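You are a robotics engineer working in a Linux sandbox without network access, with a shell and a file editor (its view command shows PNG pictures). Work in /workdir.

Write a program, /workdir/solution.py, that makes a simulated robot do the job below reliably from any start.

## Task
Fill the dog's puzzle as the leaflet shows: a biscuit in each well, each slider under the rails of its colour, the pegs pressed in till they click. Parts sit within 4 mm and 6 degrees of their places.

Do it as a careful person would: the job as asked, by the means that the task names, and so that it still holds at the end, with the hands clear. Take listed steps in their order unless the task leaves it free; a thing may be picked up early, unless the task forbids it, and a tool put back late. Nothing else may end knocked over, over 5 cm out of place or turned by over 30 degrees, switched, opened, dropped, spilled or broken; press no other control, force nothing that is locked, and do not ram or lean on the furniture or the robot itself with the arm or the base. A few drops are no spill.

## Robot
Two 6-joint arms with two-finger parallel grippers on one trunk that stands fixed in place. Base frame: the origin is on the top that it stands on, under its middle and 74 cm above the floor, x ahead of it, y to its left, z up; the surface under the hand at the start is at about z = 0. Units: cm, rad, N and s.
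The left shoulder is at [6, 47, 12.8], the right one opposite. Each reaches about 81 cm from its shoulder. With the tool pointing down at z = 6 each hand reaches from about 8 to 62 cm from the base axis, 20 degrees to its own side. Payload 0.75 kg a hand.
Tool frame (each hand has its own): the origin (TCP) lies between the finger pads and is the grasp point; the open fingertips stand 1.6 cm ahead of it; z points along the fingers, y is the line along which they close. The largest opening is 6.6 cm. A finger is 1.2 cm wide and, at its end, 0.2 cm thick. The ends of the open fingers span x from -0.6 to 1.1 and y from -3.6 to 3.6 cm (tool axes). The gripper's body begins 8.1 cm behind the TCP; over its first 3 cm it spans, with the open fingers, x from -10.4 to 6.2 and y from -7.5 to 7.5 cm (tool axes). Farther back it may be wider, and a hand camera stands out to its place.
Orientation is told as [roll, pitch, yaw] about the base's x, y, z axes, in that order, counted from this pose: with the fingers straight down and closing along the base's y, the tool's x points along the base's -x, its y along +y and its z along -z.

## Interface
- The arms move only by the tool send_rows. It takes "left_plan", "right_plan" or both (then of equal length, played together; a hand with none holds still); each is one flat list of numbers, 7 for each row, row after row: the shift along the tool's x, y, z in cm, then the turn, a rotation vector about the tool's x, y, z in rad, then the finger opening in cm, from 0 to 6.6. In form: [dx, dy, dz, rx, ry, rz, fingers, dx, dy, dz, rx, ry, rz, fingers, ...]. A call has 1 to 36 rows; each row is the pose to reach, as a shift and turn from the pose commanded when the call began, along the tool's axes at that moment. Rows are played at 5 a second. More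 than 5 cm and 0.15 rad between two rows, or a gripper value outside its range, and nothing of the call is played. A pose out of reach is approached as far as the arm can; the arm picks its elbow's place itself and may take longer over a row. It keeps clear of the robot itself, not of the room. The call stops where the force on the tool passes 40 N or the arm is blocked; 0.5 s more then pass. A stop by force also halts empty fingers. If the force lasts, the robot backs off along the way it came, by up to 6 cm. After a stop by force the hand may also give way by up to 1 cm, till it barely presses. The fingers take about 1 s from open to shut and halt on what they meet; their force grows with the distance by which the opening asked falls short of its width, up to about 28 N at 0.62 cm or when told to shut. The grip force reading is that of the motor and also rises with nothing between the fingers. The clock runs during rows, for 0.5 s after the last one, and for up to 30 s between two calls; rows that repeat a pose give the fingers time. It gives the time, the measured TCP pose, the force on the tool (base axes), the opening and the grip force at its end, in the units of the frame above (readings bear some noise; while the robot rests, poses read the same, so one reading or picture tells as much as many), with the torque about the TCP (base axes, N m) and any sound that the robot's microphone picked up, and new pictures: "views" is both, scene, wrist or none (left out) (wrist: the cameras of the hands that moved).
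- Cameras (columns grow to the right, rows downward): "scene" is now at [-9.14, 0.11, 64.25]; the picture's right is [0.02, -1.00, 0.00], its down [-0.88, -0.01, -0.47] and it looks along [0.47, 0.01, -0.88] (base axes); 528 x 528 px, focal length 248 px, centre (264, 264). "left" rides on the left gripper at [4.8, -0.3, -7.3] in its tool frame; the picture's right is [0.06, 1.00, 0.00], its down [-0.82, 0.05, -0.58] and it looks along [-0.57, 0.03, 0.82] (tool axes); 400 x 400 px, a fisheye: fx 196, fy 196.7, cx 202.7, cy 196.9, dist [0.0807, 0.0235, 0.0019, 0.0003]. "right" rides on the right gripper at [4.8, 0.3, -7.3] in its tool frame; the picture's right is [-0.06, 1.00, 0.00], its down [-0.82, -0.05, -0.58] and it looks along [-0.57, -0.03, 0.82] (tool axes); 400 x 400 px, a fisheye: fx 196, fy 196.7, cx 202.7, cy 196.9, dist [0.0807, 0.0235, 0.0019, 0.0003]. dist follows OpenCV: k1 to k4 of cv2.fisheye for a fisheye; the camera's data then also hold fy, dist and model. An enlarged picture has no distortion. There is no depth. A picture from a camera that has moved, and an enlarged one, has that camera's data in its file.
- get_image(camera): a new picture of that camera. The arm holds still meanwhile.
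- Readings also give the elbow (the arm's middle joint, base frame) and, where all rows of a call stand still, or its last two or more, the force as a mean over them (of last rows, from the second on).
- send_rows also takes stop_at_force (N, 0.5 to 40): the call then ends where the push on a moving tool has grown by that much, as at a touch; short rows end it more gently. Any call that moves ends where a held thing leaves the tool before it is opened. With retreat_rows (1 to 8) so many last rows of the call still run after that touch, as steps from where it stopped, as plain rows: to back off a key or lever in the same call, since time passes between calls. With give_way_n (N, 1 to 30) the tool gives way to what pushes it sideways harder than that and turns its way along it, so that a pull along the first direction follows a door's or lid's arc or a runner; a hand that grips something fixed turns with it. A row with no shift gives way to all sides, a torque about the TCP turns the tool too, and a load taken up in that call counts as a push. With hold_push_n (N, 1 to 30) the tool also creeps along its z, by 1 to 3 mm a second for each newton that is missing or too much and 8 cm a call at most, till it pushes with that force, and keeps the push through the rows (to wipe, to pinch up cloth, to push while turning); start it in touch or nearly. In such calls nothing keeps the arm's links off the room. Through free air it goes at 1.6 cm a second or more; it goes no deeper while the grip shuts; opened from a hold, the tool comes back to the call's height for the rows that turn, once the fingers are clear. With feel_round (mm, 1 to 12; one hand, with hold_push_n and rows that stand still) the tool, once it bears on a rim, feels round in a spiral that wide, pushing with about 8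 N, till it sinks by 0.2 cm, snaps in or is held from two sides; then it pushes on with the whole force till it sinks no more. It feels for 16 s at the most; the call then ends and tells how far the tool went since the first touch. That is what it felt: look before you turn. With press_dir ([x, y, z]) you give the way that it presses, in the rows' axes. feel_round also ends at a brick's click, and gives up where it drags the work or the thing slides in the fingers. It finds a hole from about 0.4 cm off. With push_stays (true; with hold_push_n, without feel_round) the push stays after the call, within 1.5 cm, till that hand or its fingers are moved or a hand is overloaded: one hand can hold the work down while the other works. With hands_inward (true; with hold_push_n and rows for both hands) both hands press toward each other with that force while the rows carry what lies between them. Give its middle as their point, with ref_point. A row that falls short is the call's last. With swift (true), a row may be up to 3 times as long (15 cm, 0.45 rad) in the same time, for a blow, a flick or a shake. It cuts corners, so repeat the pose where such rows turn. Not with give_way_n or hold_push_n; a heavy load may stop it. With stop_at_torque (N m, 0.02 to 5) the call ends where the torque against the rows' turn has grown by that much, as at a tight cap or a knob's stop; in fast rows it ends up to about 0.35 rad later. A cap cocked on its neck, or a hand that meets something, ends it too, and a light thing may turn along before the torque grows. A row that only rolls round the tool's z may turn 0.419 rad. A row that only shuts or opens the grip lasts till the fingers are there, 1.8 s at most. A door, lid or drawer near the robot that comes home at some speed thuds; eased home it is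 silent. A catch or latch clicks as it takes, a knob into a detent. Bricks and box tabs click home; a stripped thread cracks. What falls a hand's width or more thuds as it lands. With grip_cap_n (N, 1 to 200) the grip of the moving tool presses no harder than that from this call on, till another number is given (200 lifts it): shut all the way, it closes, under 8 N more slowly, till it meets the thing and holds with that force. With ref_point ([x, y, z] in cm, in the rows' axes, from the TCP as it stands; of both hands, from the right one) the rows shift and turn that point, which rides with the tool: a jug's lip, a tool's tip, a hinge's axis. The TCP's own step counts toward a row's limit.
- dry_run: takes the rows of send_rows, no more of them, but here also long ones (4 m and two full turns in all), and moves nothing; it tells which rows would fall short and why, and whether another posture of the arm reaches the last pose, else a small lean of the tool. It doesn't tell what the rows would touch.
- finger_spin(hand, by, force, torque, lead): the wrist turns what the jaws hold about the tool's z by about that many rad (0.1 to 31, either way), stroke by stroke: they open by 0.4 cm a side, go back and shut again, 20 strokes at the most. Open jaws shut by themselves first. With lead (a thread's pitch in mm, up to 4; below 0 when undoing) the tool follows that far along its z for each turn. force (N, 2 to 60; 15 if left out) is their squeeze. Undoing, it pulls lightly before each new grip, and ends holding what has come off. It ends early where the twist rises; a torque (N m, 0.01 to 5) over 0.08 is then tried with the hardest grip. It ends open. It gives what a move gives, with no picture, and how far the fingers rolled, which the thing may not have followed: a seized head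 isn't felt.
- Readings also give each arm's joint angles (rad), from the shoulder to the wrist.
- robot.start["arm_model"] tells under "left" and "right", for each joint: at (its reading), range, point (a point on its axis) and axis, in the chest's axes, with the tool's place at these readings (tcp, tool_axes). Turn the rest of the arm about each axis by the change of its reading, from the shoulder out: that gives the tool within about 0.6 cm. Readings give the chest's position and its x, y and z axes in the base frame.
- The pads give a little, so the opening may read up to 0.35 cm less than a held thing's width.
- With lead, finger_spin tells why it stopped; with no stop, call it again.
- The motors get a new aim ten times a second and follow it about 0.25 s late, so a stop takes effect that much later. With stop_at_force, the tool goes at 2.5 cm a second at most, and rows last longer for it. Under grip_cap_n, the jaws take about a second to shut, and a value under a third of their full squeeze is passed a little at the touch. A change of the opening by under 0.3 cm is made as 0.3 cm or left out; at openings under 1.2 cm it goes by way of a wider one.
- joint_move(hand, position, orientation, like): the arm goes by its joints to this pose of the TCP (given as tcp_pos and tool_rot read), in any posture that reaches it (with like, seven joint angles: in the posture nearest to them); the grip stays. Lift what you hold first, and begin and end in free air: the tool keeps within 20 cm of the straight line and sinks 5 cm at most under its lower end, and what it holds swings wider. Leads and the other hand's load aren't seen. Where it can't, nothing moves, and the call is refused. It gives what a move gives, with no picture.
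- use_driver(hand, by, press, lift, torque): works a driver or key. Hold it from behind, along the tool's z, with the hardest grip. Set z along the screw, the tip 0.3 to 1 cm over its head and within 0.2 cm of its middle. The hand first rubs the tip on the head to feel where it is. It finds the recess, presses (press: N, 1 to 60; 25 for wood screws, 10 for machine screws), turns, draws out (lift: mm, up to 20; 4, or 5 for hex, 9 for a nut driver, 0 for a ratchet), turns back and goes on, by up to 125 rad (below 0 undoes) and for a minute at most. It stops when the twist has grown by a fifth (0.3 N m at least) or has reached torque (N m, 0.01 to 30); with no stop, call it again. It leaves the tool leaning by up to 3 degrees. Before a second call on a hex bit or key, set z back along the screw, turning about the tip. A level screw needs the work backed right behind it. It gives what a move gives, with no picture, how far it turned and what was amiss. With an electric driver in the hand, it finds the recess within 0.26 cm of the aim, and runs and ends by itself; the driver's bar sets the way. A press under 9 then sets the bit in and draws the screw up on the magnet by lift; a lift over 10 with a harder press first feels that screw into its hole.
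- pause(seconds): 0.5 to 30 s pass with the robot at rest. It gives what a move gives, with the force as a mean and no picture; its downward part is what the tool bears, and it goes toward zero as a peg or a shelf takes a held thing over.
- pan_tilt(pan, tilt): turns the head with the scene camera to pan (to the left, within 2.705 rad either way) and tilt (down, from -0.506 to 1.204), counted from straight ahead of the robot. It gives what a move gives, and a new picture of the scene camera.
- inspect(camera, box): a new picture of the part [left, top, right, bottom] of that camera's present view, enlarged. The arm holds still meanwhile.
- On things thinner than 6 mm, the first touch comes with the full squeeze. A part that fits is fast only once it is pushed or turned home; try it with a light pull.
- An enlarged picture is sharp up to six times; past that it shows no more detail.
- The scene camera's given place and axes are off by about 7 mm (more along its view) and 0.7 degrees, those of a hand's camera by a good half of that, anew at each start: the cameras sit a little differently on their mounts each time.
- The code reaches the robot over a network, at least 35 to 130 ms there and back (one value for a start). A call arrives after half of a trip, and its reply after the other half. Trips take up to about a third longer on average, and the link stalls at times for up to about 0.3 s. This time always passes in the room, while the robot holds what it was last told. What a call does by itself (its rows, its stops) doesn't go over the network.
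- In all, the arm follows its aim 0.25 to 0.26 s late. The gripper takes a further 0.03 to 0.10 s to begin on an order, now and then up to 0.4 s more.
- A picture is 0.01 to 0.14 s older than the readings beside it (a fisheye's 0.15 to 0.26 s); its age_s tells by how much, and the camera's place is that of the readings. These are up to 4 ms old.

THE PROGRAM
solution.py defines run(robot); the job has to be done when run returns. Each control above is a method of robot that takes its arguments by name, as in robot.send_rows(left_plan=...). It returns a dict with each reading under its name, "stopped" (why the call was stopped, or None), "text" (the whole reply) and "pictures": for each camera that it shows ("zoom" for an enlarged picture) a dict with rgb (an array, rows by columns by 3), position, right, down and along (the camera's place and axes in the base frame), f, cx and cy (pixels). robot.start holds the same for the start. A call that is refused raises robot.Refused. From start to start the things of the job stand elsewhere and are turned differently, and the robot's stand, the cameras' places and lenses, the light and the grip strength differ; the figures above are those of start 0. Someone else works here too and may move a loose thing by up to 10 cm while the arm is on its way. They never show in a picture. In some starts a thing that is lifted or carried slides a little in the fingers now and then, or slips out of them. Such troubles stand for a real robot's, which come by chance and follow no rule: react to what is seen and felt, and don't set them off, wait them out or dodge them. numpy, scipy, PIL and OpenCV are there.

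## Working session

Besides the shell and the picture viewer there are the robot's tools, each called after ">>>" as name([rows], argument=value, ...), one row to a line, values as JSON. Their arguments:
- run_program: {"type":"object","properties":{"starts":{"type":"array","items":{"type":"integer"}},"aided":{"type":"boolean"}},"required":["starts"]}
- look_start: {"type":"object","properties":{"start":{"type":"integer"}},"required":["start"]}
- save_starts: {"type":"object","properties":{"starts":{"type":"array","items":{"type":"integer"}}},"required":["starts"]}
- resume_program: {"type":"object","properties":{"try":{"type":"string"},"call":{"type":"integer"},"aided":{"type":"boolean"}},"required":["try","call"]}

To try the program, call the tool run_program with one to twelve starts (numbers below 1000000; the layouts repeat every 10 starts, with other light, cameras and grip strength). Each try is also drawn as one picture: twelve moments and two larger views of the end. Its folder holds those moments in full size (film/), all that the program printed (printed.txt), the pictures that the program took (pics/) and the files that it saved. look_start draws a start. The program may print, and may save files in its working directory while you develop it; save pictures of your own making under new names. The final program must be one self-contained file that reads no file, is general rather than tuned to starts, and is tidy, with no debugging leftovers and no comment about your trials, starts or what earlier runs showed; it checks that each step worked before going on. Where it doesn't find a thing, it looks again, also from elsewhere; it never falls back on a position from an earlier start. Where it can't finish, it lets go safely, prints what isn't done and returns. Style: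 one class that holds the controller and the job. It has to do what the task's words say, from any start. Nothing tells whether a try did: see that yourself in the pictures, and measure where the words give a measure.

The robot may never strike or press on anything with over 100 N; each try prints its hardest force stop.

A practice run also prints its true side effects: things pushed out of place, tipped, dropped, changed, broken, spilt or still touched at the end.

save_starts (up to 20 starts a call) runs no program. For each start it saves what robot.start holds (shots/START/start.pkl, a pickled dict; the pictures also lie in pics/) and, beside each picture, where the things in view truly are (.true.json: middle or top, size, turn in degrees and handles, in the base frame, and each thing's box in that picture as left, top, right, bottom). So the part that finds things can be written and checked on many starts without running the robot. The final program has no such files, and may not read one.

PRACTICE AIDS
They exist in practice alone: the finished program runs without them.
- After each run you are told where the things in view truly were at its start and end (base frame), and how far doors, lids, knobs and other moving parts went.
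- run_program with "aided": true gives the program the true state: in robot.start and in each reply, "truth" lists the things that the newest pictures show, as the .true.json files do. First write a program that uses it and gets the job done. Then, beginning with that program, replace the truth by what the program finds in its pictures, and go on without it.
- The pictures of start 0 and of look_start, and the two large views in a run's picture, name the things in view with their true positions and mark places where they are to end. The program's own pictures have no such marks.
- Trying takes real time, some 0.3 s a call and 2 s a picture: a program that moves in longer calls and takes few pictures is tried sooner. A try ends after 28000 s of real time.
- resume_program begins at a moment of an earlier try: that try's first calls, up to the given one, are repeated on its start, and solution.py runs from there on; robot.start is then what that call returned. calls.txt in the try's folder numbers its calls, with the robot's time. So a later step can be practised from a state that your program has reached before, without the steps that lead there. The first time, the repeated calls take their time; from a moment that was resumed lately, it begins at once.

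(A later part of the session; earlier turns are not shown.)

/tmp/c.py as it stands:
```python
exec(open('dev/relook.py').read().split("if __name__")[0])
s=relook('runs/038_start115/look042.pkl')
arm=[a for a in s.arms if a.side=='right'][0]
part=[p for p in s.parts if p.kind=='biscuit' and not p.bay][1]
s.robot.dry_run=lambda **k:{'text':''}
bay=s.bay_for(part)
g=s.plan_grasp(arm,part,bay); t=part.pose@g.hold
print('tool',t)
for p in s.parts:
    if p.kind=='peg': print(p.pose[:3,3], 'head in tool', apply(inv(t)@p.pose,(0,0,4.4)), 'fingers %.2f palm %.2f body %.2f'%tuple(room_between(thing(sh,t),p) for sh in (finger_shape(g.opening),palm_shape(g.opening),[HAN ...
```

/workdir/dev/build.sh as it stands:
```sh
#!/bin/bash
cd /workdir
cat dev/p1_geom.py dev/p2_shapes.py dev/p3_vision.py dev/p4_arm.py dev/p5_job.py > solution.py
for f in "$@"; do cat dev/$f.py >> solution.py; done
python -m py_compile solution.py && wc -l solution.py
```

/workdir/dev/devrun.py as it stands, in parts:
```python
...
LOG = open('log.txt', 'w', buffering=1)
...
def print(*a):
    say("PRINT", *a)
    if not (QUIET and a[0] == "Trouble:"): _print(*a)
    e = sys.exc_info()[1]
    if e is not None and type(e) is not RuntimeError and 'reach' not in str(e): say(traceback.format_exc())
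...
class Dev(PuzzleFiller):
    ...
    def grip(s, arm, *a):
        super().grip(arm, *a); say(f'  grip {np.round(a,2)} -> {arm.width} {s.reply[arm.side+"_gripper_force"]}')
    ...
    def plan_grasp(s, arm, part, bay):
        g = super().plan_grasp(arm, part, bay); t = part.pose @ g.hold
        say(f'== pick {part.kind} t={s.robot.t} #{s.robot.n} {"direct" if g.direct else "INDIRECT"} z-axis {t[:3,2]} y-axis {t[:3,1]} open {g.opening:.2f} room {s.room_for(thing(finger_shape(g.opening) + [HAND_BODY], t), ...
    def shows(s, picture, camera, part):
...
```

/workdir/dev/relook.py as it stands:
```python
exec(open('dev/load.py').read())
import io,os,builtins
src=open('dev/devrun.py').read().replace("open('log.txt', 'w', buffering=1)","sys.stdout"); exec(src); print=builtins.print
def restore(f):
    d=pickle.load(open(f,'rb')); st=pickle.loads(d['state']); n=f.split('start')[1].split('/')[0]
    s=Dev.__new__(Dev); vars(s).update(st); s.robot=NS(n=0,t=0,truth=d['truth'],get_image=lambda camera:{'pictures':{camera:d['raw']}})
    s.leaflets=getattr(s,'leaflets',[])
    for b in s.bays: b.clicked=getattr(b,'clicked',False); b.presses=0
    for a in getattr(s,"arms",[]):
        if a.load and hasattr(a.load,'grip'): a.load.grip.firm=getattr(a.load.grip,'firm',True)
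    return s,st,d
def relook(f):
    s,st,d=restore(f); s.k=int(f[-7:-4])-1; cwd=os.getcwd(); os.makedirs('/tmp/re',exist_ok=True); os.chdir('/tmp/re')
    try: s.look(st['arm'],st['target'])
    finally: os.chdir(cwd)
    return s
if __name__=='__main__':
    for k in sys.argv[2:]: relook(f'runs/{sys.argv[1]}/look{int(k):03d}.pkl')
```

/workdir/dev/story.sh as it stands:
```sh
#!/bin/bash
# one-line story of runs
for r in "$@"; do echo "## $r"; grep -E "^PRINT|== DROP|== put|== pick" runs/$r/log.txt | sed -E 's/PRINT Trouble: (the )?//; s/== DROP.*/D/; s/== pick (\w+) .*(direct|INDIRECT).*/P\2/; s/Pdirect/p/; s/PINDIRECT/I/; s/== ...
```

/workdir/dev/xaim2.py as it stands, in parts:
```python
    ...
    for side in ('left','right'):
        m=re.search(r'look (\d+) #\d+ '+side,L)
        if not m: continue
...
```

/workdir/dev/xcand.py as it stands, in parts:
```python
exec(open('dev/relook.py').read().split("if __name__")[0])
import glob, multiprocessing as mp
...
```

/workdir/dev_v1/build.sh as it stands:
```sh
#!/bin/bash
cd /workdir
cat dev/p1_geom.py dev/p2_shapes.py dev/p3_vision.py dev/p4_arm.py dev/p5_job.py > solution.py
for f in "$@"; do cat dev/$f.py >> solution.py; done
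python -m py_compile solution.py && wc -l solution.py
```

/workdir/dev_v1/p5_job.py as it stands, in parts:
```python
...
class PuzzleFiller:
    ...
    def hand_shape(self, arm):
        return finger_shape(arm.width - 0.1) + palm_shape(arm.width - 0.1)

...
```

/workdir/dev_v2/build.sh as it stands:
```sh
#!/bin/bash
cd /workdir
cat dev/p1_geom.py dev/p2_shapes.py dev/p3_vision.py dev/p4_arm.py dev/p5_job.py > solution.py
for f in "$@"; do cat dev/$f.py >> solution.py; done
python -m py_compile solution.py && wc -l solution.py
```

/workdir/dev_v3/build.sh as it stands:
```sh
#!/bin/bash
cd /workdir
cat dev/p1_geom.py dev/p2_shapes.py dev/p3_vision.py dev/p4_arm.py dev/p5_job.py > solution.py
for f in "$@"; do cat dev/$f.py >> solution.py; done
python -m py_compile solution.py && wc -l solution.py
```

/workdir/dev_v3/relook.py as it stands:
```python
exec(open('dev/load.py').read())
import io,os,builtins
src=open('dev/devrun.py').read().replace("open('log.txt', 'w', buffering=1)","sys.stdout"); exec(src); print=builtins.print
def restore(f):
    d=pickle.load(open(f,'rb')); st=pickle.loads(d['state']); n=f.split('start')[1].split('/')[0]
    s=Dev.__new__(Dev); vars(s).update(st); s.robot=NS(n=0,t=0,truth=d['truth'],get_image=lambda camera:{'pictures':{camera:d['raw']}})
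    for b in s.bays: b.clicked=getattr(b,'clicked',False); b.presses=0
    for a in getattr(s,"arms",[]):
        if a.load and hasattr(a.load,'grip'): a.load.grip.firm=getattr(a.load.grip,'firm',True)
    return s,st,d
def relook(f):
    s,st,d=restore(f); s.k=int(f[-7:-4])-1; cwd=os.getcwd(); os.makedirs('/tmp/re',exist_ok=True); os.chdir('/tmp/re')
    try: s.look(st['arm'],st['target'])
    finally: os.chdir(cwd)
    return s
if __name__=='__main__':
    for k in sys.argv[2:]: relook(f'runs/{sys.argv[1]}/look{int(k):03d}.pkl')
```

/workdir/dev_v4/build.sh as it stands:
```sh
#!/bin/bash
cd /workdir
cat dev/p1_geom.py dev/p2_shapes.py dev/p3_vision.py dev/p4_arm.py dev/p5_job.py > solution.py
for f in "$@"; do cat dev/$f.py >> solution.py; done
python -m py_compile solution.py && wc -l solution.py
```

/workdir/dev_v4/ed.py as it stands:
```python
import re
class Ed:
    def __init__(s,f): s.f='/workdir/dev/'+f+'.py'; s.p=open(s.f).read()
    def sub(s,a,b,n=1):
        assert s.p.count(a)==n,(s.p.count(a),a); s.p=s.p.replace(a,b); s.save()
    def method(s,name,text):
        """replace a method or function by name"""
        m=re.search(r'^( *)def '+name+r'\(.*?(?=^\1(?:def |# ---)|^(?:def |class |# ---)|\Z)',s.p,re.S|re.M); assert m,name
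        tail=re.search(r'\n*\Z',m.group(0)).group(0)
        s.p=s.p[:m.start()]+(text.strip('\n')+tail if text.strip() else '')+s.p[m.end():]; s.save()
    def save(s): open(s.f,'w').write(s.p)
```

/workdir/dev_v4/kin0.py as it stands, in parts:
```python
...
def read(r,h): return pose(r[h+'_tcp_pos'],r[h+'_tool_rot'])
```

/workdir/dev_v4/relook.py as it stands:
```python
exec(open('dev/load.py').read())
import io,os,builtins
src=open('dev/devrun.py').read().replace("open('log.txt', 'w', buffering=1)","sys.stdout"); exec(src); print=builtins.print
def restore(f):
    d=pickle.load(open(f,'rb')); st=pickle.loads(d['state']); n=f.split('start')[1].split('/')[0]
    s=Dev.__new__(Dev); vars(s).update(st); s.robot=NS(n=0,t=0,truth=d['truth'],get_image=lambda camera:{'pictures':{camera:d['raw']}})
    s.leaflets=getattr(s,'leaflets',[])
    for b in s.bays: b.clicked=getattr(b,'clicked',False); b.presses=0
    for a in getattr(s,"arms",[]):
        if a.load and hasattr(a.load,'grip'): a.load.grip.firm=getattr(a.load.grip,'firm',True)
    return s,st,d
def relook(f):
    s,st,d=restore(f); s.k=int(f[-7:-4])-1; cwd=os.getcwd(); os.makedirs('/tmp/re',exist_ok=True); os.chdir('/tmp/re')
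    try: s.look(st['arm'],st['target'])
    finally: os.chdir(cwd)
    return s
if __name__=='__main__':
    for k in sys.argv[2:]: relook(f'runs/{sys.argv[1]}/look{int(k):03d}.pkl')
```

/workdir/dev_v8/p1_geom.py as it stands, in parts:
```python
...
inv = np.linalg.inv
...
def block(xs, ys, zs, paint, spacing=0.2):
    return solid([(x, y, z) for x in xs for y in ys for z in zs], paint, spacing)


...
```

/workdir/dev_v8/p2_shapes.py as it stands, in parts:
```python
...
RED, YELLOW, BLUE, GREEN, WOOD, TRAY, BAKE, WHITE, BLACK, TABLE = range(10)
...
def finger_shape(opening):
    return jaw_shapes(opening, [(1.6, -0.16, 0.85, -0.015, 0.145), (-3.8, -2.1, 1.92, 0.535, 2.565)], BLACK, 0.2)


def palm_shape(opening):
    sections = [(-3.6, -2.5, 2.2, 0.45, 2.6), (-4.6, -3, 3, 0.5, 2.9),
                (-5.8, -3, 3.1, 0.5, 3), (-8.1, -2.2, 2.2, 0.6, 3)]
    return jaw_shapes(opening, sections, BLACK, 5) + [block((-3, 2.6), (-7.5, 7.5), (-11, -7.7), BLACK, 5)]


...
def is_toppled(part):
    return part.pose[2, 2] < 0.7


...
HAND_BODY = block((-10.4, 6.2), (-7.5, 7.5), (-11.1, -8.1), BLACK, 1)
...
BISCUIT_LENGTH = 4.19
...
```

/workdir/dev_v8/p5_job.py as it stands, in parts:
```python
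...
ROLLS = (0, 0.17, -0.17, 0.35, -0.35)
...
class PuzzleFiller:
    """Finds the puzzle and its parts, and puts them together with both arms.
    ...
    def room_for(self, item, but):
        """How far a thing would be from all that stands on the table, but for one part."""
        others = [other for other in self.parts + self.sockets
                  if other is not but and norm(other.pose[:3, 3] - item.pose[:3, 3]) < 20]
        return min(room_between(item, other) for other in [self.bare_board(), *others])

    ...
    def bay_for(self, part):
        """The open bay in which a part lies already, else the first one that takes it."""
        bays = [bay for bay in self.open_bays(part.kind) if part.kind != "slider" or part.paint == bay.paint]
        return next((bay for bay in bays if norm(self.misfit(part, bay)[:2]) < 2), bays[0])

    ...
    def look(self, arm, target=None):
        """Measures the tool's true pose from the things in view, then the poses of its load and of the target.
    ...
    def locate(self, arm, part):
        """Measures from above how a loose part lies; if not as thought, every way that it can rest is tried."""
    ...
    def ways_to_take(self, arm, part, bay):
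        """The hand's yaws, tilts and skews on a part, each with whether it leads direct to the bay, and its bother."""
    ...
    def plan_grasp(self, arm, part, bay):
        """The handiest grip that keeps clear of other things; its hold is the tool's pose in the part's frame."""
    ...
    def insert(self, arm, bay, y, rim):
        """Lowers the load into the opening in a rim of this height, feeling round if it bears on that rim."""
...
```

View /workdir/start0/pics/000_scene.png

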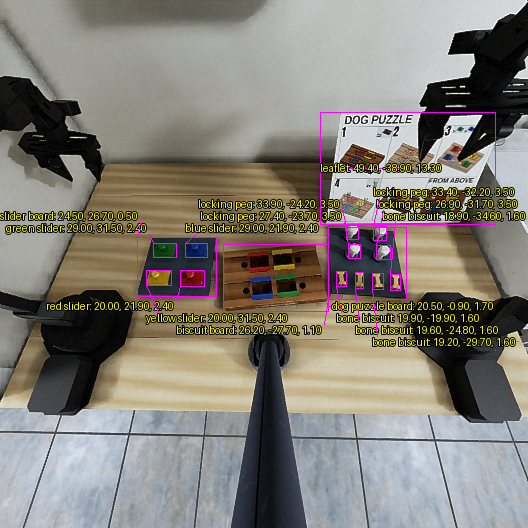

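```bash
cd /workdir && cat > /tmp/e.py <<'E'
import sys; sys.path.insert(0,'/workdir/dev')
from ed import Ed
e=Ed('p2_shapes')
e.sub('''def thing(shape, pose, **facts):''','''def hand_shape(opening):
    camera = block((3, 6.4), (-2.2, 2.2), (-8.1, -6.6), BLACK, 1)
    return finger_shape(opening) + palm_shape(opening) + [camera, HAND_BODY]


def thing(shape, pose, **facts):''')
e=Ed('p5_job')
e.sub('''        ways = self.ways_to_take(arm, part, bay)
        if again and is_toppled(part) and part.kind == "biscuit":  # it may lean on a wall, so it is taken by its ends
            grip.width, ways = BISCUIT_LENGTH, [(yaw + np.pi / 2, *rest) for yaw, *rest in ways]
''','''        ways = [(grip.width, *way) for way in self.ways_to_take(arm, part, bay)]
        if part.kind == "biscuit":  # where it is hemmed in or leans on a wall, it is taken by its ends
            by_ends = [(BISCUIT_LENGTH, yaw + np.pi / 2, tilt, 0, False, 3 + abs(tilt))
                       for _, yaw, tilt, skew, *_ in ways if skew == 0]
            ways = by_ends if again and is_toppled(part) else ways + by_ends
''')
e.sub('''        for (yaw, tilt, skew, direct, bother), roll in product(ways, ROLLS):''','''        for (width, yaw, tilt, skew, direct, bother), roll in product(ways, ROLLS):''')
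e.sub('''            options.append((bother, tool, skew, direct))''','''            options.append((bother, tool, width, skew, direct))''')
e.sub('''        for bother, tool, skew, direct in sorted(options, key=lambda option: option[0]):''','''        for bother, tool, width, skew, direct in sorted(options, key=lambda option: option[0]):''')
e.sub('''                openings = np.minimum(grip.width + np.array(grip.plays) + 3 * abs(skew), 6.6)
                hands = [thing(finger_shape(opening) + [HAND_BODY], tool) for opening in openings]
                rooms = np.array([self.room_for(hand, part) for hand in hands])
''','''                openings = np.minimum(width + np.array(grip.plays) + 3 * abs(skew), 6.6)
                rooms = np.array([self.room_for(thing(hand_shape(opening), tool), part) for opening in openings])
''')
e.sub('''                    grip.hold, grip.direct = inv(part.pose) @ tool, direct''','''                    grip.hold, grip.width, grip.direct = inv(part.pose) @ tool, width, direct''')
E
python /tmp/e.py && sed -i 's/thing(finger_shape(g.opening) + \[HAND_BODY\], t)/thing(hand_shape(g.opening), t)/' dev/devrun.py && cat dev/load.py && time python /tmp/c.py
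```

```text
import sys,json,pickle,time,glob; sys.path.insert(0,'dev')
for f in 'p1_geom p2_shapes p3_vision p4_arm p5_job'.split(): exec(compile(open(f'dev/{f}.py').read(),f'dev/{f}.py','exec'))
from viz import *
np.set_printoptions(precision=2,suppress=True,linewidth=200)
NS=SimpleNamespace
PAL=np.array([(255,0,0),(255,255,0),(0,0,255),(0,255,0),(140,70,20),(70,90,120),(255,160,200),(255,255,255),(0,0,0),(170,170,120)],float)
def classes(pic): return np.einsum('khw,kc->hwc',pic['maps'],PAL).clip(0,255).astype('uint8')
look 42 #0 right corr [-0.02  0.05 -0.02] [0. 0. 0.] all 0.86/108 brd 0.00 | biscuit 0.95 at [  7.78 -28.1    0.84] yaw 89.0 lean [-0.  -0.3] | est-true [ 0.16  0.08 -0.12] z [0.9, 2.2] tyaw 89 tilt 0
== pick biscuit t=0 #0 INDIRECT z-axis [-0.  0. -1.] y-axis [-1. -0. -0.] open 5.19 room 0.35
tool [[  0.    -1.    -0.    29.34]
 [ -1.    -0.     0.   -28.09]
 [ -0.    -0.    -1.     3.06]
 [  0.     0.     0.     1.  ]]
[ 29.07 -24.81   0.9 ] head in tool [-3.28  0.27 -2.24] fingers 1.38 palm 1.50 body 5.04
[ 28.34 -32.73   0.9 ] head in tool [ 4.63  1.02 -2.25] fingers 1.62 palm 1.57 body 5.03
[ 35.54 -25.4    0.9 ] head in tool [-2.67 -6.21 -2.24] fingers 0.35 palm 0.54 body 5.04
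[ 34.77 -33.33   0.9 ] head in tool [ 5.26 -5.41 -2.24] fingers 2.09 palm 1.94 body 5.04
real	0m18.967s
user	0m18.503s
sys	0m0.636s
```

```bash
cd /workdir && ls runs | wc -l; ls runs | grep -E '^03[0-3]' | tr '\n' ' '; nproc; cat > dev/xplan.py <<'E'
exec(open('dev/relook.py').read().split("if __name__")[0])
import re,contextlib
run=sys.argv[1]; L=open(f'runs/{run}/log.txt').read().split('\n'); k=None
for line in L:
    m=re.match(r'look (\d+) ',line)
    if m: k=int(m[1])
    if line.startswith('== pick'):
        f=f'runs/{run}/look{k:03d}.pkl'
        buf=io.StringIO(); LOG=buf
        try:
            s,st,d=restore(f); s.draw=lambda *a:None
            PuzzleFiller.locate
            s.travel=lambda *a:None; s.robot.dry_run=lambda **k:{'text':''}
            s.look=lambda arm,target=None,s=s:PuzzleFiller.look(s,arm,target)
            arm,part=st['arm'],st['target']; s.misses.pop(); s.over=lambda *a:None
            s.locate(arm,part)
            t0=time.process_time(); s.plan_grasp(arm,part,s.bay_for(part)); dt=time.process_time()-t0
        except Exception as e:
            print(run,k,'ERR',repr(e)); continue
        new=[l for l in buf.getvalue().split('\n') if l.startswith('== pick')][-1]
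        a,b=[re.sub(r't=\S+ #\d+ ','',x) for x in (line,new)]
        na,nb=[np.array(re.findall(r'-?\d+\.\d*',x),float) for x in (a,b)]
        same=np.abs(na-nb)[:7].max()<0.06
        print(run,k,'same' if same else 'DIFF',f'{dt:.1f}s',b if same else '\n   '+a+'\n   '+b,flush=True)
E
ls runs | grep -E '^03[1238]' | xargs -P 4 -I{} sh -c 'OMP_NUM_THREADS=1 OPENBLAS_NUM_THREADS=1 python dev/xplan.py {} > /tmp/plan_{}.txt 2>&1'; cat /tmp/plan_0*.txt | grep -c same;  cat /tmp/plan_0*.txt | grep -A2 -E 'DIFF|ERR' | grep -v same | cut -c1-150 | head -120
```

```text
120
030_start10218 030_start11229 030_start2130 030_start3141 030_start4152 030_start5163 030_start52343 030_start6174 030_start7185 030_start763459 030_start8196 030_start9207 031_start10218 031_start4152 031_start5163 031_start52343 031_start6174 031_start763459 032_start10218 032_start4152 032_start5163 032_start52343 032_start6174 032_start763459 033_start101 033_start102 033_start104 033_start105 033_start106 033_start107 033_start108 033_start5163 2
Still running in the background as job /tmp/bash_jobs.1000/9ea9cc08e06f (pid 13648).
```

```bash
cd /workdir && tail -n +3 /tmp/bash_jobs.1000/9ea9cc08e06f/stdout; cat /tmp/plan_0*.txt | grep same | awk '{print $NF}' | sort -n | head -30 | tr '\n' ' '; cat /tmp/plan_0*.txt | grep same | awk '{print $4}' | sort -n | tail -5 | tr '\n' ' '
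```

```text
360
031_start4152 19 DIFF 0.3s 
   == pick biscuit direct z-axis [-0.33  0.07 -0.94] y-axis [ 0.21  0.98 -0.  ] open 2.16 room 0.63
   == pick biscuit direct z-axis [ 0. -0. -1.] y-axis [0.21 0.98 0.  ] open 2.16 room 3.09
--
031_start5163 19 DIFF 0.3s 
   == pick biscuit direct z-axis [-0.32 -0.11 -0.94] y-axis [-0.32  0.95  0.  ] open 3.36 room 0.60
   == pick biscuit direct z-axis [ 0. -0. -1.] y-axis [ 0.07  1.   -0.  ] open 2.16 room 3.06
--
031_start52343 19 DIFF 0.2s 
   == pick biscuit direct z-axis [-0.32 -0.11 -0.94] y-axis [-0.31  0.95 -0.  ] open 3.36 room 0.60
   == pick biscuit direct z-axis [ 0. -0. -1.] y-axis [ 0.08  1.   -0.  ] open 2.16 room 3.07
--
031_start6174 19 DIFF 0.3s 
   == pick biscuit direct z-axis [-0.17  0.03 -0.98] y-axis [0.19 0.98 0.  ] open 2.16 room 2.59
   == pick biscuit direct z-axis [ 0. -0. -1.] y-axis [0.19 0.98 0.  ] open 2.16 room 3.06
--
031_start763459 19 DIFF 0.3s 
   == pick biscuit direct z-axis [-0.17  0.02 -0.98] y-axis [0.09 1.   0.  ] open 2.16 room 2.59
   == pick biscuit direct z-axis [ 0. -0. -1.] y-axis [ 0.09  1.   -0.  ] open 2.16 room 3.06
--
032_start4152 19 DIFF 0.2s 
   == pick biscuit direct z-axis [-0.33  0.07 -0.94] y-axis [ 0.2   0.98 -0.  ] open 2.16 room 0.64
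   == pick biscuit direct z-axis [ 0. -0. -1.] y-axis [ 0.21  0.98 -0.  ] open 2.16 room 3.11
--
032_start5163 19 DIFF 0.3s 
   == pick biscuit direct z-axis [-0.32 -0.11 -0.94] y-axis [-0.32  0.95  0.  ] open 3.36 room 0.58
   == pick biscuit direct z-axis [ 0. -0. -1.] y-axis [ 0.07  1.   -0.  ] open 2.16 room 3.02
--
032_start52343 19 DIFF 0.3s 
   == pick biscuit direct z-axis [-0.33 -0.11 -0.94] y-axis [-0.31  0.95 -0.  ] open 3.36 room 0.63
   == pick biscuit direct z-axis [ 0. -0. -1.] y-axis [0.08 1.   0.  ] open 2.16 room 3.12
--
032_start6174 4 DIFF 0.2s 
   == pick biscuit direct z-axis [ 0. -0. -1.] y-axis [0.01 1.   0.  ] open 2.16 room 1.92
   == pick biscuit direct z-axis [ 0.09 -0.   -1.  ] y-axis [0.01 1.   0.  ] open 2.16 room 1.85
--
032_start6174 19 DIFF 0.3s 
   == pick biscuit direct z-axis [-0.17  0.03 -0.98] y-axis [0.19 0.98 0.  ] open 2.16 room 2.62
   == pick biscuit direct z-axis [ 0. -0. -1.] y-axis [ 0.19  0.98 -0.  ] open 2.16 room 3.09
--
032_start763459 19 DIFF 0.3s 
   == pick biscuit direct z-axis [-0.17  0.01 -0.98] y-axis [ 0.08  1.   -0.  ] open 2.16 room 2.59
   == pick biscuit direct z-axis [ 0. -0. -1.] y-axis [0.08 1.   0.  ] open 2.16 room 3.12
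--
033_start102 19 DIFF 0.3s 
   == pick biscuit direct z-axis [-0.33  0.07 -0.94] y-axis [0.21 0.98 0.  ] open 2.16 room 0.66
   == pick biscuit direct z-axis [ 0. -0. -1.] y-axis [0.21 0.98 0.  ] open 2.16 room 3.10
--
033_start104 20 DIFF 4.5s 
   == pick biscuit INDIRECT z-axis [ 0. -0. -1.] y-axis [ 0.99 -0.11 -0.  ] open 1.61 room -0.12
   == pick biscuit INDIRECT z-axis [-0.02 -0.17 -0.99] y-axis [ 0.1   0.98 -0.17] open 4.64 room -0.08
--
033_start104 26 DIFF 4.1s 
   == pick biscuit INDIRECT z-axis [-0.02 -0.17 -0.98] y-axis [ 0.99 -0.1  -0.  ] open 1.61 room -0.18
   == pick biscuit INDIRECT z-axis [ 0. -0. -1.] y-axis [ 0.1   0.99 -0.  ] open 4.64 room -0.14
--
033_start104 32 DIFF 1.9s 
   == pick biscuit INDIRECT z-axis [-0.16  0.18 -0.97] y-axis [ 0.98 -0.05 -0.17] open 1.61 room 0.11
   == pick biscuit INDIRECT z-axis [ 0. -0. -1.] y-axis [ 0.08  1.   -0.  ] open 4.64 room 0.06
--
033_start104 41 DIFF 11.4s 
   == pick biscuit INDIRECT z-axis [-0. -0. -1.] y-axis [ 1.   -0.08  0.  ] open 1.61 room -0.02
   == pick biscuit INDIRECT z-axis [ 0.  0. -1.] y-axis [0.08 1.   0.  ] open 4.64 room 0.09
--
033_start104 62 DIFF 11.7s 
   == pick biscuit INDIRECT z-axis [ 0.01  0.17 -0.98] y-axis [ 1.   -0.04 -0.  ] open 1.61 room -0.06
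   == pick biscuit INDIRECT z-axis [ 0.  0. -1.] y-axis [0.04 1.   0.  ] open 4.64 room 0.10
--
033_start105 87 DIFF 0.1s 
   == pick peg INDIRECT z-axis [ 0.23 -0.09 -0.97] y-axis [-0.38 -0.92 -0.  ] open 4.60 room 6.18
   == pick peg INDIRECT z-axis [ 0.32 -0.13 -0.94] y-axis [-0.38 -0.92 -0.  ] open 4.60 room 5.64
--
033_start106 25 DIFF 0.3s 
   == pick biscuit direct z-axis [-0.17  0.04 -0.98] y-axis [0.22 0.97 0.  ] open 2.16 room 2.67
   == pick biscuit direct z-axis [ 0. -0. -1.] y-axis [0.22 0.97 0.  ] open 2.16 room 3.20
--
033_start5163 24 DIFF 0.4s 
   == pick biscuit direct z-axis [-0.32 -0.11 -0.94] y-axis [-0.32  0.95 -0.  ] open 3.36 room 0.65
   == pick biscuit direct z-axis [ 0. -0. -1.] y-axis [0.07 1.   0.  ] open 2.16 room 3.08
--
038_start110 22 DIFF 0.3s 
   == pick biscuit direct z-axis [-0.17  0.03 -0.98] y-axis [ 0.16  0.99 -0.  ] open 2.16 room 2.63
   == pick biscuit direct z-axis [ 0. -0. -1.] y-axis [ 0.16  0.99 -0.  ] open 2.16 room 3.07
--
038_start113 19 DIFF 0.3s 
   == pick biscuit direct z-axis [-0.33 -0.1  -0.94] y-axis [-0.31  0.95 -0.  ] open 3.36 room 0.64
   == pick biscuit direct z-axis [ 0. -0. -1.] y-axis [0.09 1.   0.  ] open 2.16 room 3.06
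--
038_start115 42 DIFF 16.3s 
   == pick biscuit direct z-axis [-0.57  0.17 -0.81] y-axis [-0.09 -0.99 -0.14] open 1.61 room 0.18
   == pick biscuit INDIRECT z-axis [-0.  0. -1.] y-axis [-1. -0. -0.] open 5.19 room 0.35
038_start115 47 DIFF 14.8s 
   == pick biscuit direct z-axis [-0.57  0.17 -0.81] y-axis [-0.1  -0.99 -0.14] open 1.61 room 0.18
   == pick biscuit INDIRECT z-axis [ 0.  0. -1.] y-axis [-1.  0.  0.] open 5.19 room 0.35
--
038_start119 33 DIFF 0.4s 
   == pick biscuit direct z-axis [-0.17  0.01 -0.98] y-axis [ 0.08  1.   -0.  ] open 2.16 room 2.62
   == pick biscuit direct z-axis [ 0. -0. -1.] y-axis [ 0.08  1.   -0.  ] open 2.16 room 3.12
-0.29 -0.22 -0.18 -0.18 -0.17 -0.16 -0.16 -0.14 -0.14 -0.12 -0.11 -0.11 -0.10 -0.08 -0.02 -0.02 0.00 0.02 0.07 0.10 0.12 0.13 0.15 0.18 0.20 0.21 0.23 0.25 0.25 0.25 25.9s 25.9s 26.1s 26.9s 27.8s 
```

```bash
cd /workdir && sed -i 's/^DROPS = .*/DROPS = dict(biscuit=0)/' dev/xdrop.py && dev/build.sh devrun xdrop
```

```text
1713 solution.py
```

>>> resume_program(try="038_start115", call=205, aided=true)

```text
start 115: the program ran to its end; ended at 503 s after 100 calls; force stops 1, the hardest at 40 N; side effects: none; picture: runs/039_start115/film.png
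truly, at the start (base frame, cm): dog puzzle board middle [20.0, 0.3, 1.7], turned -88.0 degrees; bone biscuit middle [21.0, -20.2, 1.6], turned 0.0 degrees; red slider middle [18.4, 23.1, 2.4], turned -97.0 degrees; bone biscuit middle [20.6, -25.1, 1.6], turned -10.0 degrees; yellow slider middle [19.6, 32.6, 2.4], turned -97.0 degrees; bone biscuit middle [20.2, -30.0, 1.6], turned 0.0 degrees; blue slider middle [27.3, 22.0, 2.4], turned -97.0 degrees; bone biscuit middle [19.8, -34.9, 1.6], turned -10.0 degrees; green slider middle [28.5, 31.5, 2.4], turned -97.0 degrees; locking peg middle [28.5, -24.2, 3.5], turned -95.0 degrees; locking peg middle [27.9, -32.1, 3.5], turned -95.0 degrees; locking peg middle [35.0, -24.7, 3.5], turned -95.0 degrees; locking peg middle [34.3, -32.7, 3.5], turned -95.0 degrees; biscuit board middle [27.2, -28.1, 1.1], turned -95.0 degrees; slider board middle [23.5, 27.3, 0.5], turned -97.0 degrees; leaflet middle [55.4, -39.1, 13.3], turned -87.0 degrees
truly, at the end (base frame, cm): dog puzzle board middle [20.2, 0.1, 1.7], turned -88.0 degrees; bone biscuit middle [23.9, 3.8, 1.4], turned 92.0 degrees; red slider middle [18.4, 23.1, 2.4], turned -97.0 degrees; bone biscuit middle [16.1, 3.5, 1.4], turned 93.0 degrees; yellow slider middle [19.6, 32.6, 2.4], turned -97.0 degrees; bone biscuit middle [24.2, -3.4, 1.4], turned -88.0 degrees; blue slider middle [27.3, 22.0, 2.4], turned -97.0 degrees; bone biscuit middle [16.3, -3.6, 1.4], turned 92.0 degrees; green slider middle [28.5, 31.5, 2.4], turned -97.0 degrees; locking peg middle [28.5, -24.2, 3.5], turned -95.0 degrees; locking peg middle [27.9, -32.1, 3.5], turned -95.0 degrees; locking peg middle [35.0, -24.7, 3.5], turned -95.0 degrees; locking peg middle [34.3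, -32.7, 3.5], turned -95.0 degrees; biscuit board middle [27.2, -28.1, 1.1], turned -95.0 degrees; slider board middle [23.5, 27.3, 0.5], turned -97.0 degrees; leaflet middle [55.4, -39.1, 13.3], turned -87.0 degrees
The puzzle is filled.
```

```bash
cd /workdir && dev/story.sh 039_start115; grep -E "== |stopped|held" runs/039_start115/log.txt | cut -c1-200; grep -n "== put" -A22 runs/039_start115/log.txt | grep -v "stops so far" | cut -c1-230
```

```text
## 039_start115
I;put;p;p;PRINT The puzzle is filled.;
== pick biscuit t=392.5 #33 INDIRECT z-axis [ 0.  0. -1.] y-axis [-1.  0.  0.] open 5.19 room 0.33
== put down
== pick biscuit t=433.9 #51 direct z-axis [-0.  0. -1.] y-axis [-0.96 -0.29 -0.  ] open 2.16 room 2.03
== pick biscuit t=466.1 #73 direct z-axis [ 0. -0. -1.] y-axis [ 0.18  0.98 -0.  ] open 2.16 room 3.14
57:== put down
59-  move #40 r  to [  7.88 -27.88  12.35] off [0.09 0.11 0.04] [ 0.  -0.1 -0.1] F [-0.  1. -3.] lag [ -1. -32. -10.   2.   3.   4.] load [  7.74 -27.96  10.24] w 4.13
60-look 10 #41 right corr [-0.01 -0.01 -0.02] [ 0.   0.1 -0. ] all 0.88/95 brd 0.58 | load 0.96 w=4.13 hand [ 0.25 -0.    2.2 ] -0.1 at [  7.77 -27.93  10.17] yaw 37.8 lean [-0.  -0.1] | est-true [ 0.15  0.15 -0.09] z [10.3, 11.6]
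62-  move #43 r  to [  0.56 -21.53   5.1 ] off [ 0.17 -0.07  0.14] [-0.2  0.1 -0.2] F [0. 0. 2.] lag [ 7. -4.  6.  1. -9.  8.] load [  0.49 -21.69   3.04] w 4.13
63-look 11 #44 right corr [-0.03  0.02  0.02] [0.1 0.1 0. ] all 0.82/45 brd 0.76 | load 0.96 w=4.13 hand [ 0.26 -0.01  2.18] -0.3 at [  0.46 -21.68   3.09] yaw 15.7 lean [0.  0.1] | est-true [0.11 0.05 0.03] z [3.1, 4.4] tyaw 16 t
65-  settle 1 left [-0.06  0.08 -0.12] [-0.3  0.1  0.2]
67-  move #46 r T to [  0.57 -21.54   2.9 ] off [-0.07 -0.06  0.14] [-0.2 -0.   0. ] F [-0. -0.  6.] lag [  4.   5.   2.  -3. -11.   4.] load [  0.25 -21.69   0.86] w 4.13
69-  grip [4.64] -> 4.63 0.0
71-  move #48 r  to [  0.5  -21.58   7.54] off [-0.12 -0.08  0.05] [-0.3  0.  -0.2] F [ 0.  1. -3.] lag [ -1. -29. -12.   4.  -2.  -8.]
73-  move #49 r  to [  0.24 -21.68  10.  ] off [ 0.03  0.06 -0.04] [ 0.3  0.  -0.4] F [ 1. -0. -3.] lag [  1. -30. -13.   0.   5.  -8.]
74-look 12 #50 right corr [-0.03 -0.02 -0.01] [-0.1 -0.1  0.1] all 0.80/194 brd 0.80 | biscuit 0.96 at [  0.24 -21.74   0.87] yaw 15.9 lean [-0.3  0.1] | est-true [ 0.09 -0.02 -0.09] z [0.9, 2.2] tyaw 16 tilt 0
75-== pick biscuit t=433.9 #51 direct z-axis [-0.  0. -1.] y-axis [-0.96 -0.29 -0.  ] open 2.16 room 2.03
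77-  move #52 r  to [  0.15 -21.43   5.09] off [-0.32 -0.19 -0.02] [0.1 0.1 0.7] F [-0.  0.  2.] lag [  2.  11. -11.  -3.  -1.   3.]
78-look 13 #53 right corr [ 0.09 -0.03 -0.02] [0.1 0.  0. ] all 0.68/133 brd 0.62 | biscuit 0.97 at [  0.29 -21.75   0.91] yaw 16.3 lean [ 0.  -0.1] | est-true [ 0.15 -0.03 -0.05] z [0.9, 2.2] tyaw 16 tilt 0
```

```bash
cd /workdir && dev/build.sh devrun
```

```text
1682 solution.py
```

>>> run_program(starts=[5163,4152,52343,6174], aided=true)

```text
start 5163: the program ran to its end; ended at 568 s after 436 calls; force stops 0; side effects: none; picture: runs/040_start5163/film.png
truly, at the start (base frame, cm): dog puzzle board middle [15.8, -1.0, 1.7], turned -88.0 degrees; bone biscuit middle [15.6, -20.2, 1.6], turned 5.0 degrees; red slider middle [15.0, 21.9, 2.4], turned -90.0 degrees; bone biscuit middle [15.6, -25.1, 1.6], turned -5.0 degrees; yellow slider middle [15.0, 31.5, 2.4], turned -90.0 degrees; bone biscuit middle [15.6, -30.0, 1.6], turned 5.0 degrees; blue slider middle [24.0, 21.9, 2.4], turned -90.0 degrees; bone biscuit middle [15.7, -34.9, 1.6], turned -5.0 degrees; green slider middle [24.0, 31.5, 2.4], turned -90.0 degrees; locking peg middle [23.4, -23.4, 3.5], turned -90.0 degrees; locking peg middle [23.4, -31.4, 3.5], turned -90.0 degrees; locking peg middle [29.9, -23.4, 3.5], turned -90.0 degrees; locking peg middle [29.9, -31.4, 3.5], turned -90.0 degrees; leaflet middle [45.2, -37.5, 13.3], turned -90.0 degrees; biscuit board middle [22.4, -27.4, 1.1], turned -90.0 degrees; slider board middle [19.5, 26.7, 0.5], turned -90.0 degrees
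truly, at the end (base frame, cm): dog puzzle board middle [15.8, -0.6, 1.7], turned -88.0 degrees; red slider middle [19.7, 3.1, 3.9], turned -88.0 degrees; yellow slider middle [19.9, -4.1, 3.9], turned 92.0 degrees; blue slider middle [11.8, 2.8, 3.9], turned -88.0 degrees; green slider middle [11.9, -4.4, 3.9], turned -88.0 degrees; locking peg middle [19.6, 7.2, 3.3], turned -51.0 degrees; locking peg middle [20.0, -8.3, 3.3], turned -40.0 degrees; locking peg middle [11.6, 7.0, 3.3], turned -72.0 degrees; locking peg middle [12.0, -8.5, 3.3], turned -88.0 degrees; leaflet middle [45.2, -37.5, 13.3], turned -90.0 degrees; biscuit board middle [22.4, -27.5, 1.1], turned -90.0 degrees; slider board middle [19.5, 26.7, 0.5], turned -90.0 degrees
The puzzle is filled.

start 4152: the program ran to its end; ended at 535 s after 366 calls; force stops 0; side effects: none; picture: runs/040_start4152/film.png
truly, at the start (base frame, cm): dog puzzle board middle [25.5, 0.5, 1.7], turned -96.0 degrees; bone biscuit middle [20.1, -19.9, 1.6], turned -2.0 degrees; red slider middle [20.0, 21.9, 2.4], turned -90.0 degrees; bone biscuit middle [19.5, -24.7, 1.6], turned -12.0 degrees; yellow slider middle [20.0, 31.5, 2.4], turned -90.0 degrees; bone biscuit middle [19.0, -29.6, 1.6], turned -2.0 degrees; blue slider middle [29.0, 21.9, 2.4], turned -90.0 degrees; bone biscuit middle [18.4, -34.5, 1.6], turned -12.0 degrees; green slider middle [29.0, 31.5, 2.4], turned -90.0 degrees; locking peg middle [27.5, -24.0, 3.5], turned -97.0 degrees; locking peg middle [26.5, -32.0, 3.5], turned -97.0 degrees; locking peg middle [33.9, -24.8, 3.5], turned -97.0 degrees; locking peg middle [33.0, -32.7, 3.5], turned -97.0 degrees; biscuit board middle [26.0, -27.9, 1.1],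 turned -97.0 degrees; leaflet middle [52.8, -39.2, 13.3], turned -88.0 degrees; slider board middle [24.5, 26.7, 0.5], turned -90.0 degrees
truly, at the end (base frame, cm): dog puzzle board middle [25.4, 0.9, 1.7], turned -96.0 degrees; red slider middle [29.8, 4.0, 3.9], turned -96.0 degrees; yellow slider middle [29.0, -3.1, 3.9], turned -96.0 degrees; blue slider middle [21.9, 4.9, 3.9], turned -96.0 degrees; green slider middle [21.0, -2.3, 3.9], turned -96.0 degrees; locking peg middle [30.2, 8.1, 3.3], turned -60.0 degrees; locking peg middle [28.6, -7.3, 3.3], turned -48.0 degrees; locking peg middle [22.2, 9.0, 3.3], turned -51.0 degrees; locking peg middle [20.6, -6.5, 3.4], turned -39.0 degrees; biscuit board middle [26.0, -27.9, 1.1], turned -97.0 degrees; slider board middle [24.5, 26.7, 0.5], turned -90.0 degrees; leaflet middle [52.8, -39.2, 13.3], turned -88.0 degrees
The puzzle is filled.

start 52343: the program ran to its end; ended at 524 s after 435 calls; force stops 0; side effects: none; picture: runs/040_start52343/film.png
truly, at the start (base frame, cm): dog puzzle board middle [15.8, -1.0, 1.7], turned -88.0 degrees; bone biscuit middle [15.6, -20.2, 1.6], turned 5.0 degrees; red slider middle [15.0, 21.9, 2.4], turned -90.0 degrees; bone biscuit middle [15.6, -25.1, 1.6], turned -5.0 degrees; yellow slider middle [15.0, 31.5, 2.4], turned -90.0 degrees; bone biscuit middle [15.6, -30.0, 1.6], turned 5.0 degrees; blue slider middle [24.0, 21.9, 2.4], turned -90.0 degrees; bone biscuit middle [15.7, -34.9, 1.6], turned -5.0 degrees; green slider middle [24.0, 31.5, 2.4], turned -90.0 degrees; locking peg middle [23.4, -23.4, 3.5], turned -90.0 degrees; locking peg middle [23.4, -31.4, 3.5], turned -90.0 degrees; locking peg middle [29.9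, -23.4, 3.5], turned -90.0 degrees; locking peg middle [29.9, -31.4, 3.5], turned -90.0 degrees; leaflet middle [45.2, -37.5, 13.3], turned -90.0 degrees; biscuit board middle [22.4, -27.4, 1.1], turned -90.0 degrees; slider board middle [19.5, 26.7, 0.5], turned -90.0 degrees
truly, at the end (base frame, cm): dog puzzle board middle [15.8, -0.5, 1.7], turned -89.0 degrees; red slider middle [19.8, 3.2, 3.9], turned -89.0 degrees; yellow slider middle [19.9, -4.0, 3.9], turned 91.0 degrees; blue slider middle [11.7, 3.0, 3.9], turned -89.0 degrees; green slider middle [11.8, -4.2, 3.9], turned -89.0 degrees; locking peg middle [19.6, 7.3, 3.3], turned -51.0 degrees; locking peg middle [20.0, -8.2, 3.3], turned -38.0 degrees; locking peg middle [11.6, 7.1, 3.3], turned -71.0 degrees; locking peg middle [12.0, -8.3, 3.3], turned -87.0 degrees; leaflet middle [45.2, -37.5, 13.3], turned -90.0 degrees; biscuit board middle [22.4, -27.5, 1.1], turned -90.0 degrees; slider board middle [19.5, 26.7, 0.5], turned -90.0 degrees
The puzzle is filled.

start 6174: the program ran to its end; ended at 557 s after 383 calls; force stops 0; side effects: none; picture: runs/040_start6174/film.png
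truly, at the start (base frame, cm): dog puzzle board middle [25.3, -0.1, 1.7], turned -95.0 degrees; bone biscuit middle [21.3, -20.1, 1.6], turned -1.0 degrees; red slider middle [20.0, 21.9, 2.4], turned -90.0 degrees; bone biscuit middle [20.7, -25.0, 1.6], turned -11.0 degrees; yellow slider middle [20.0, 31.5, 2.4], turned -90.0 degrees; bone biscuit middle [20.2, -29.9, 1.6], turned -1.0 degrees; blue slider middle [29.0, 21.9, 2.4], turned -90.0 degrees; bone biscuit middle [19.7, -34.7, 1.6], turned -11.0 degrees; green slider middle [29.0, 31.5, 2.4], turned -90.0 degrees; locking peg middle [28.7, -24.2, 3.5], turned -96.0 degrees; locking peg middle [27.8, -32.2, 3.5], turned -96.0 degrees; locking peg middle [35.1, -24.9, 3.5], turned -96.0 degrees; locking peg middle [34.3, -32.9, 3.5], turned -96.0 degrees; leaflet middle [52.9, -39.1, 13.3], turned -97.0 degrees; biscuit board middle [27.2, -28.1, 1.1], turned -96.0 degrees; slider board middle [24.5, 26.7, 0.5], turned -90.0 degrees
truly, at the end (base frame, cm): dog puzzle board middle [25.2, 0.4, 1.7], turned -95.0 degrees; red slider middle [29.5, 3.7, 3.9], turned -95.0 degrees; yellow slider middle [28.8, -3.5, 3.9], turned -95.0 degrees; blue slider middle [21.5, 4.4, 3.9], turned -95.0 degrees; green slider middle [20.8, -2.8, 3.9], turned -95.0 degrees; locking peg middle [29.8, 7.8, 3.3], turned -61.0 degrees; locking peg middle [28.4, -7.7, 3.3], turned -40.0 degrees; locking peg middle [21.9, 8.5, 3.3], turned -46.0 degrees; locking peg middle [20.5, -6.9, 3.3], turned -38.0 degrees; biscuit board middle [27.3, -28.1, 1.1], turned -96.0 degrees; leaflet middle [52.9, -39.1, 13.3], turned -97.0 degrees; slider board middle [24.5, 26.7, 0.5], turned -90.0 degrees
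The puzzle is filled.
```

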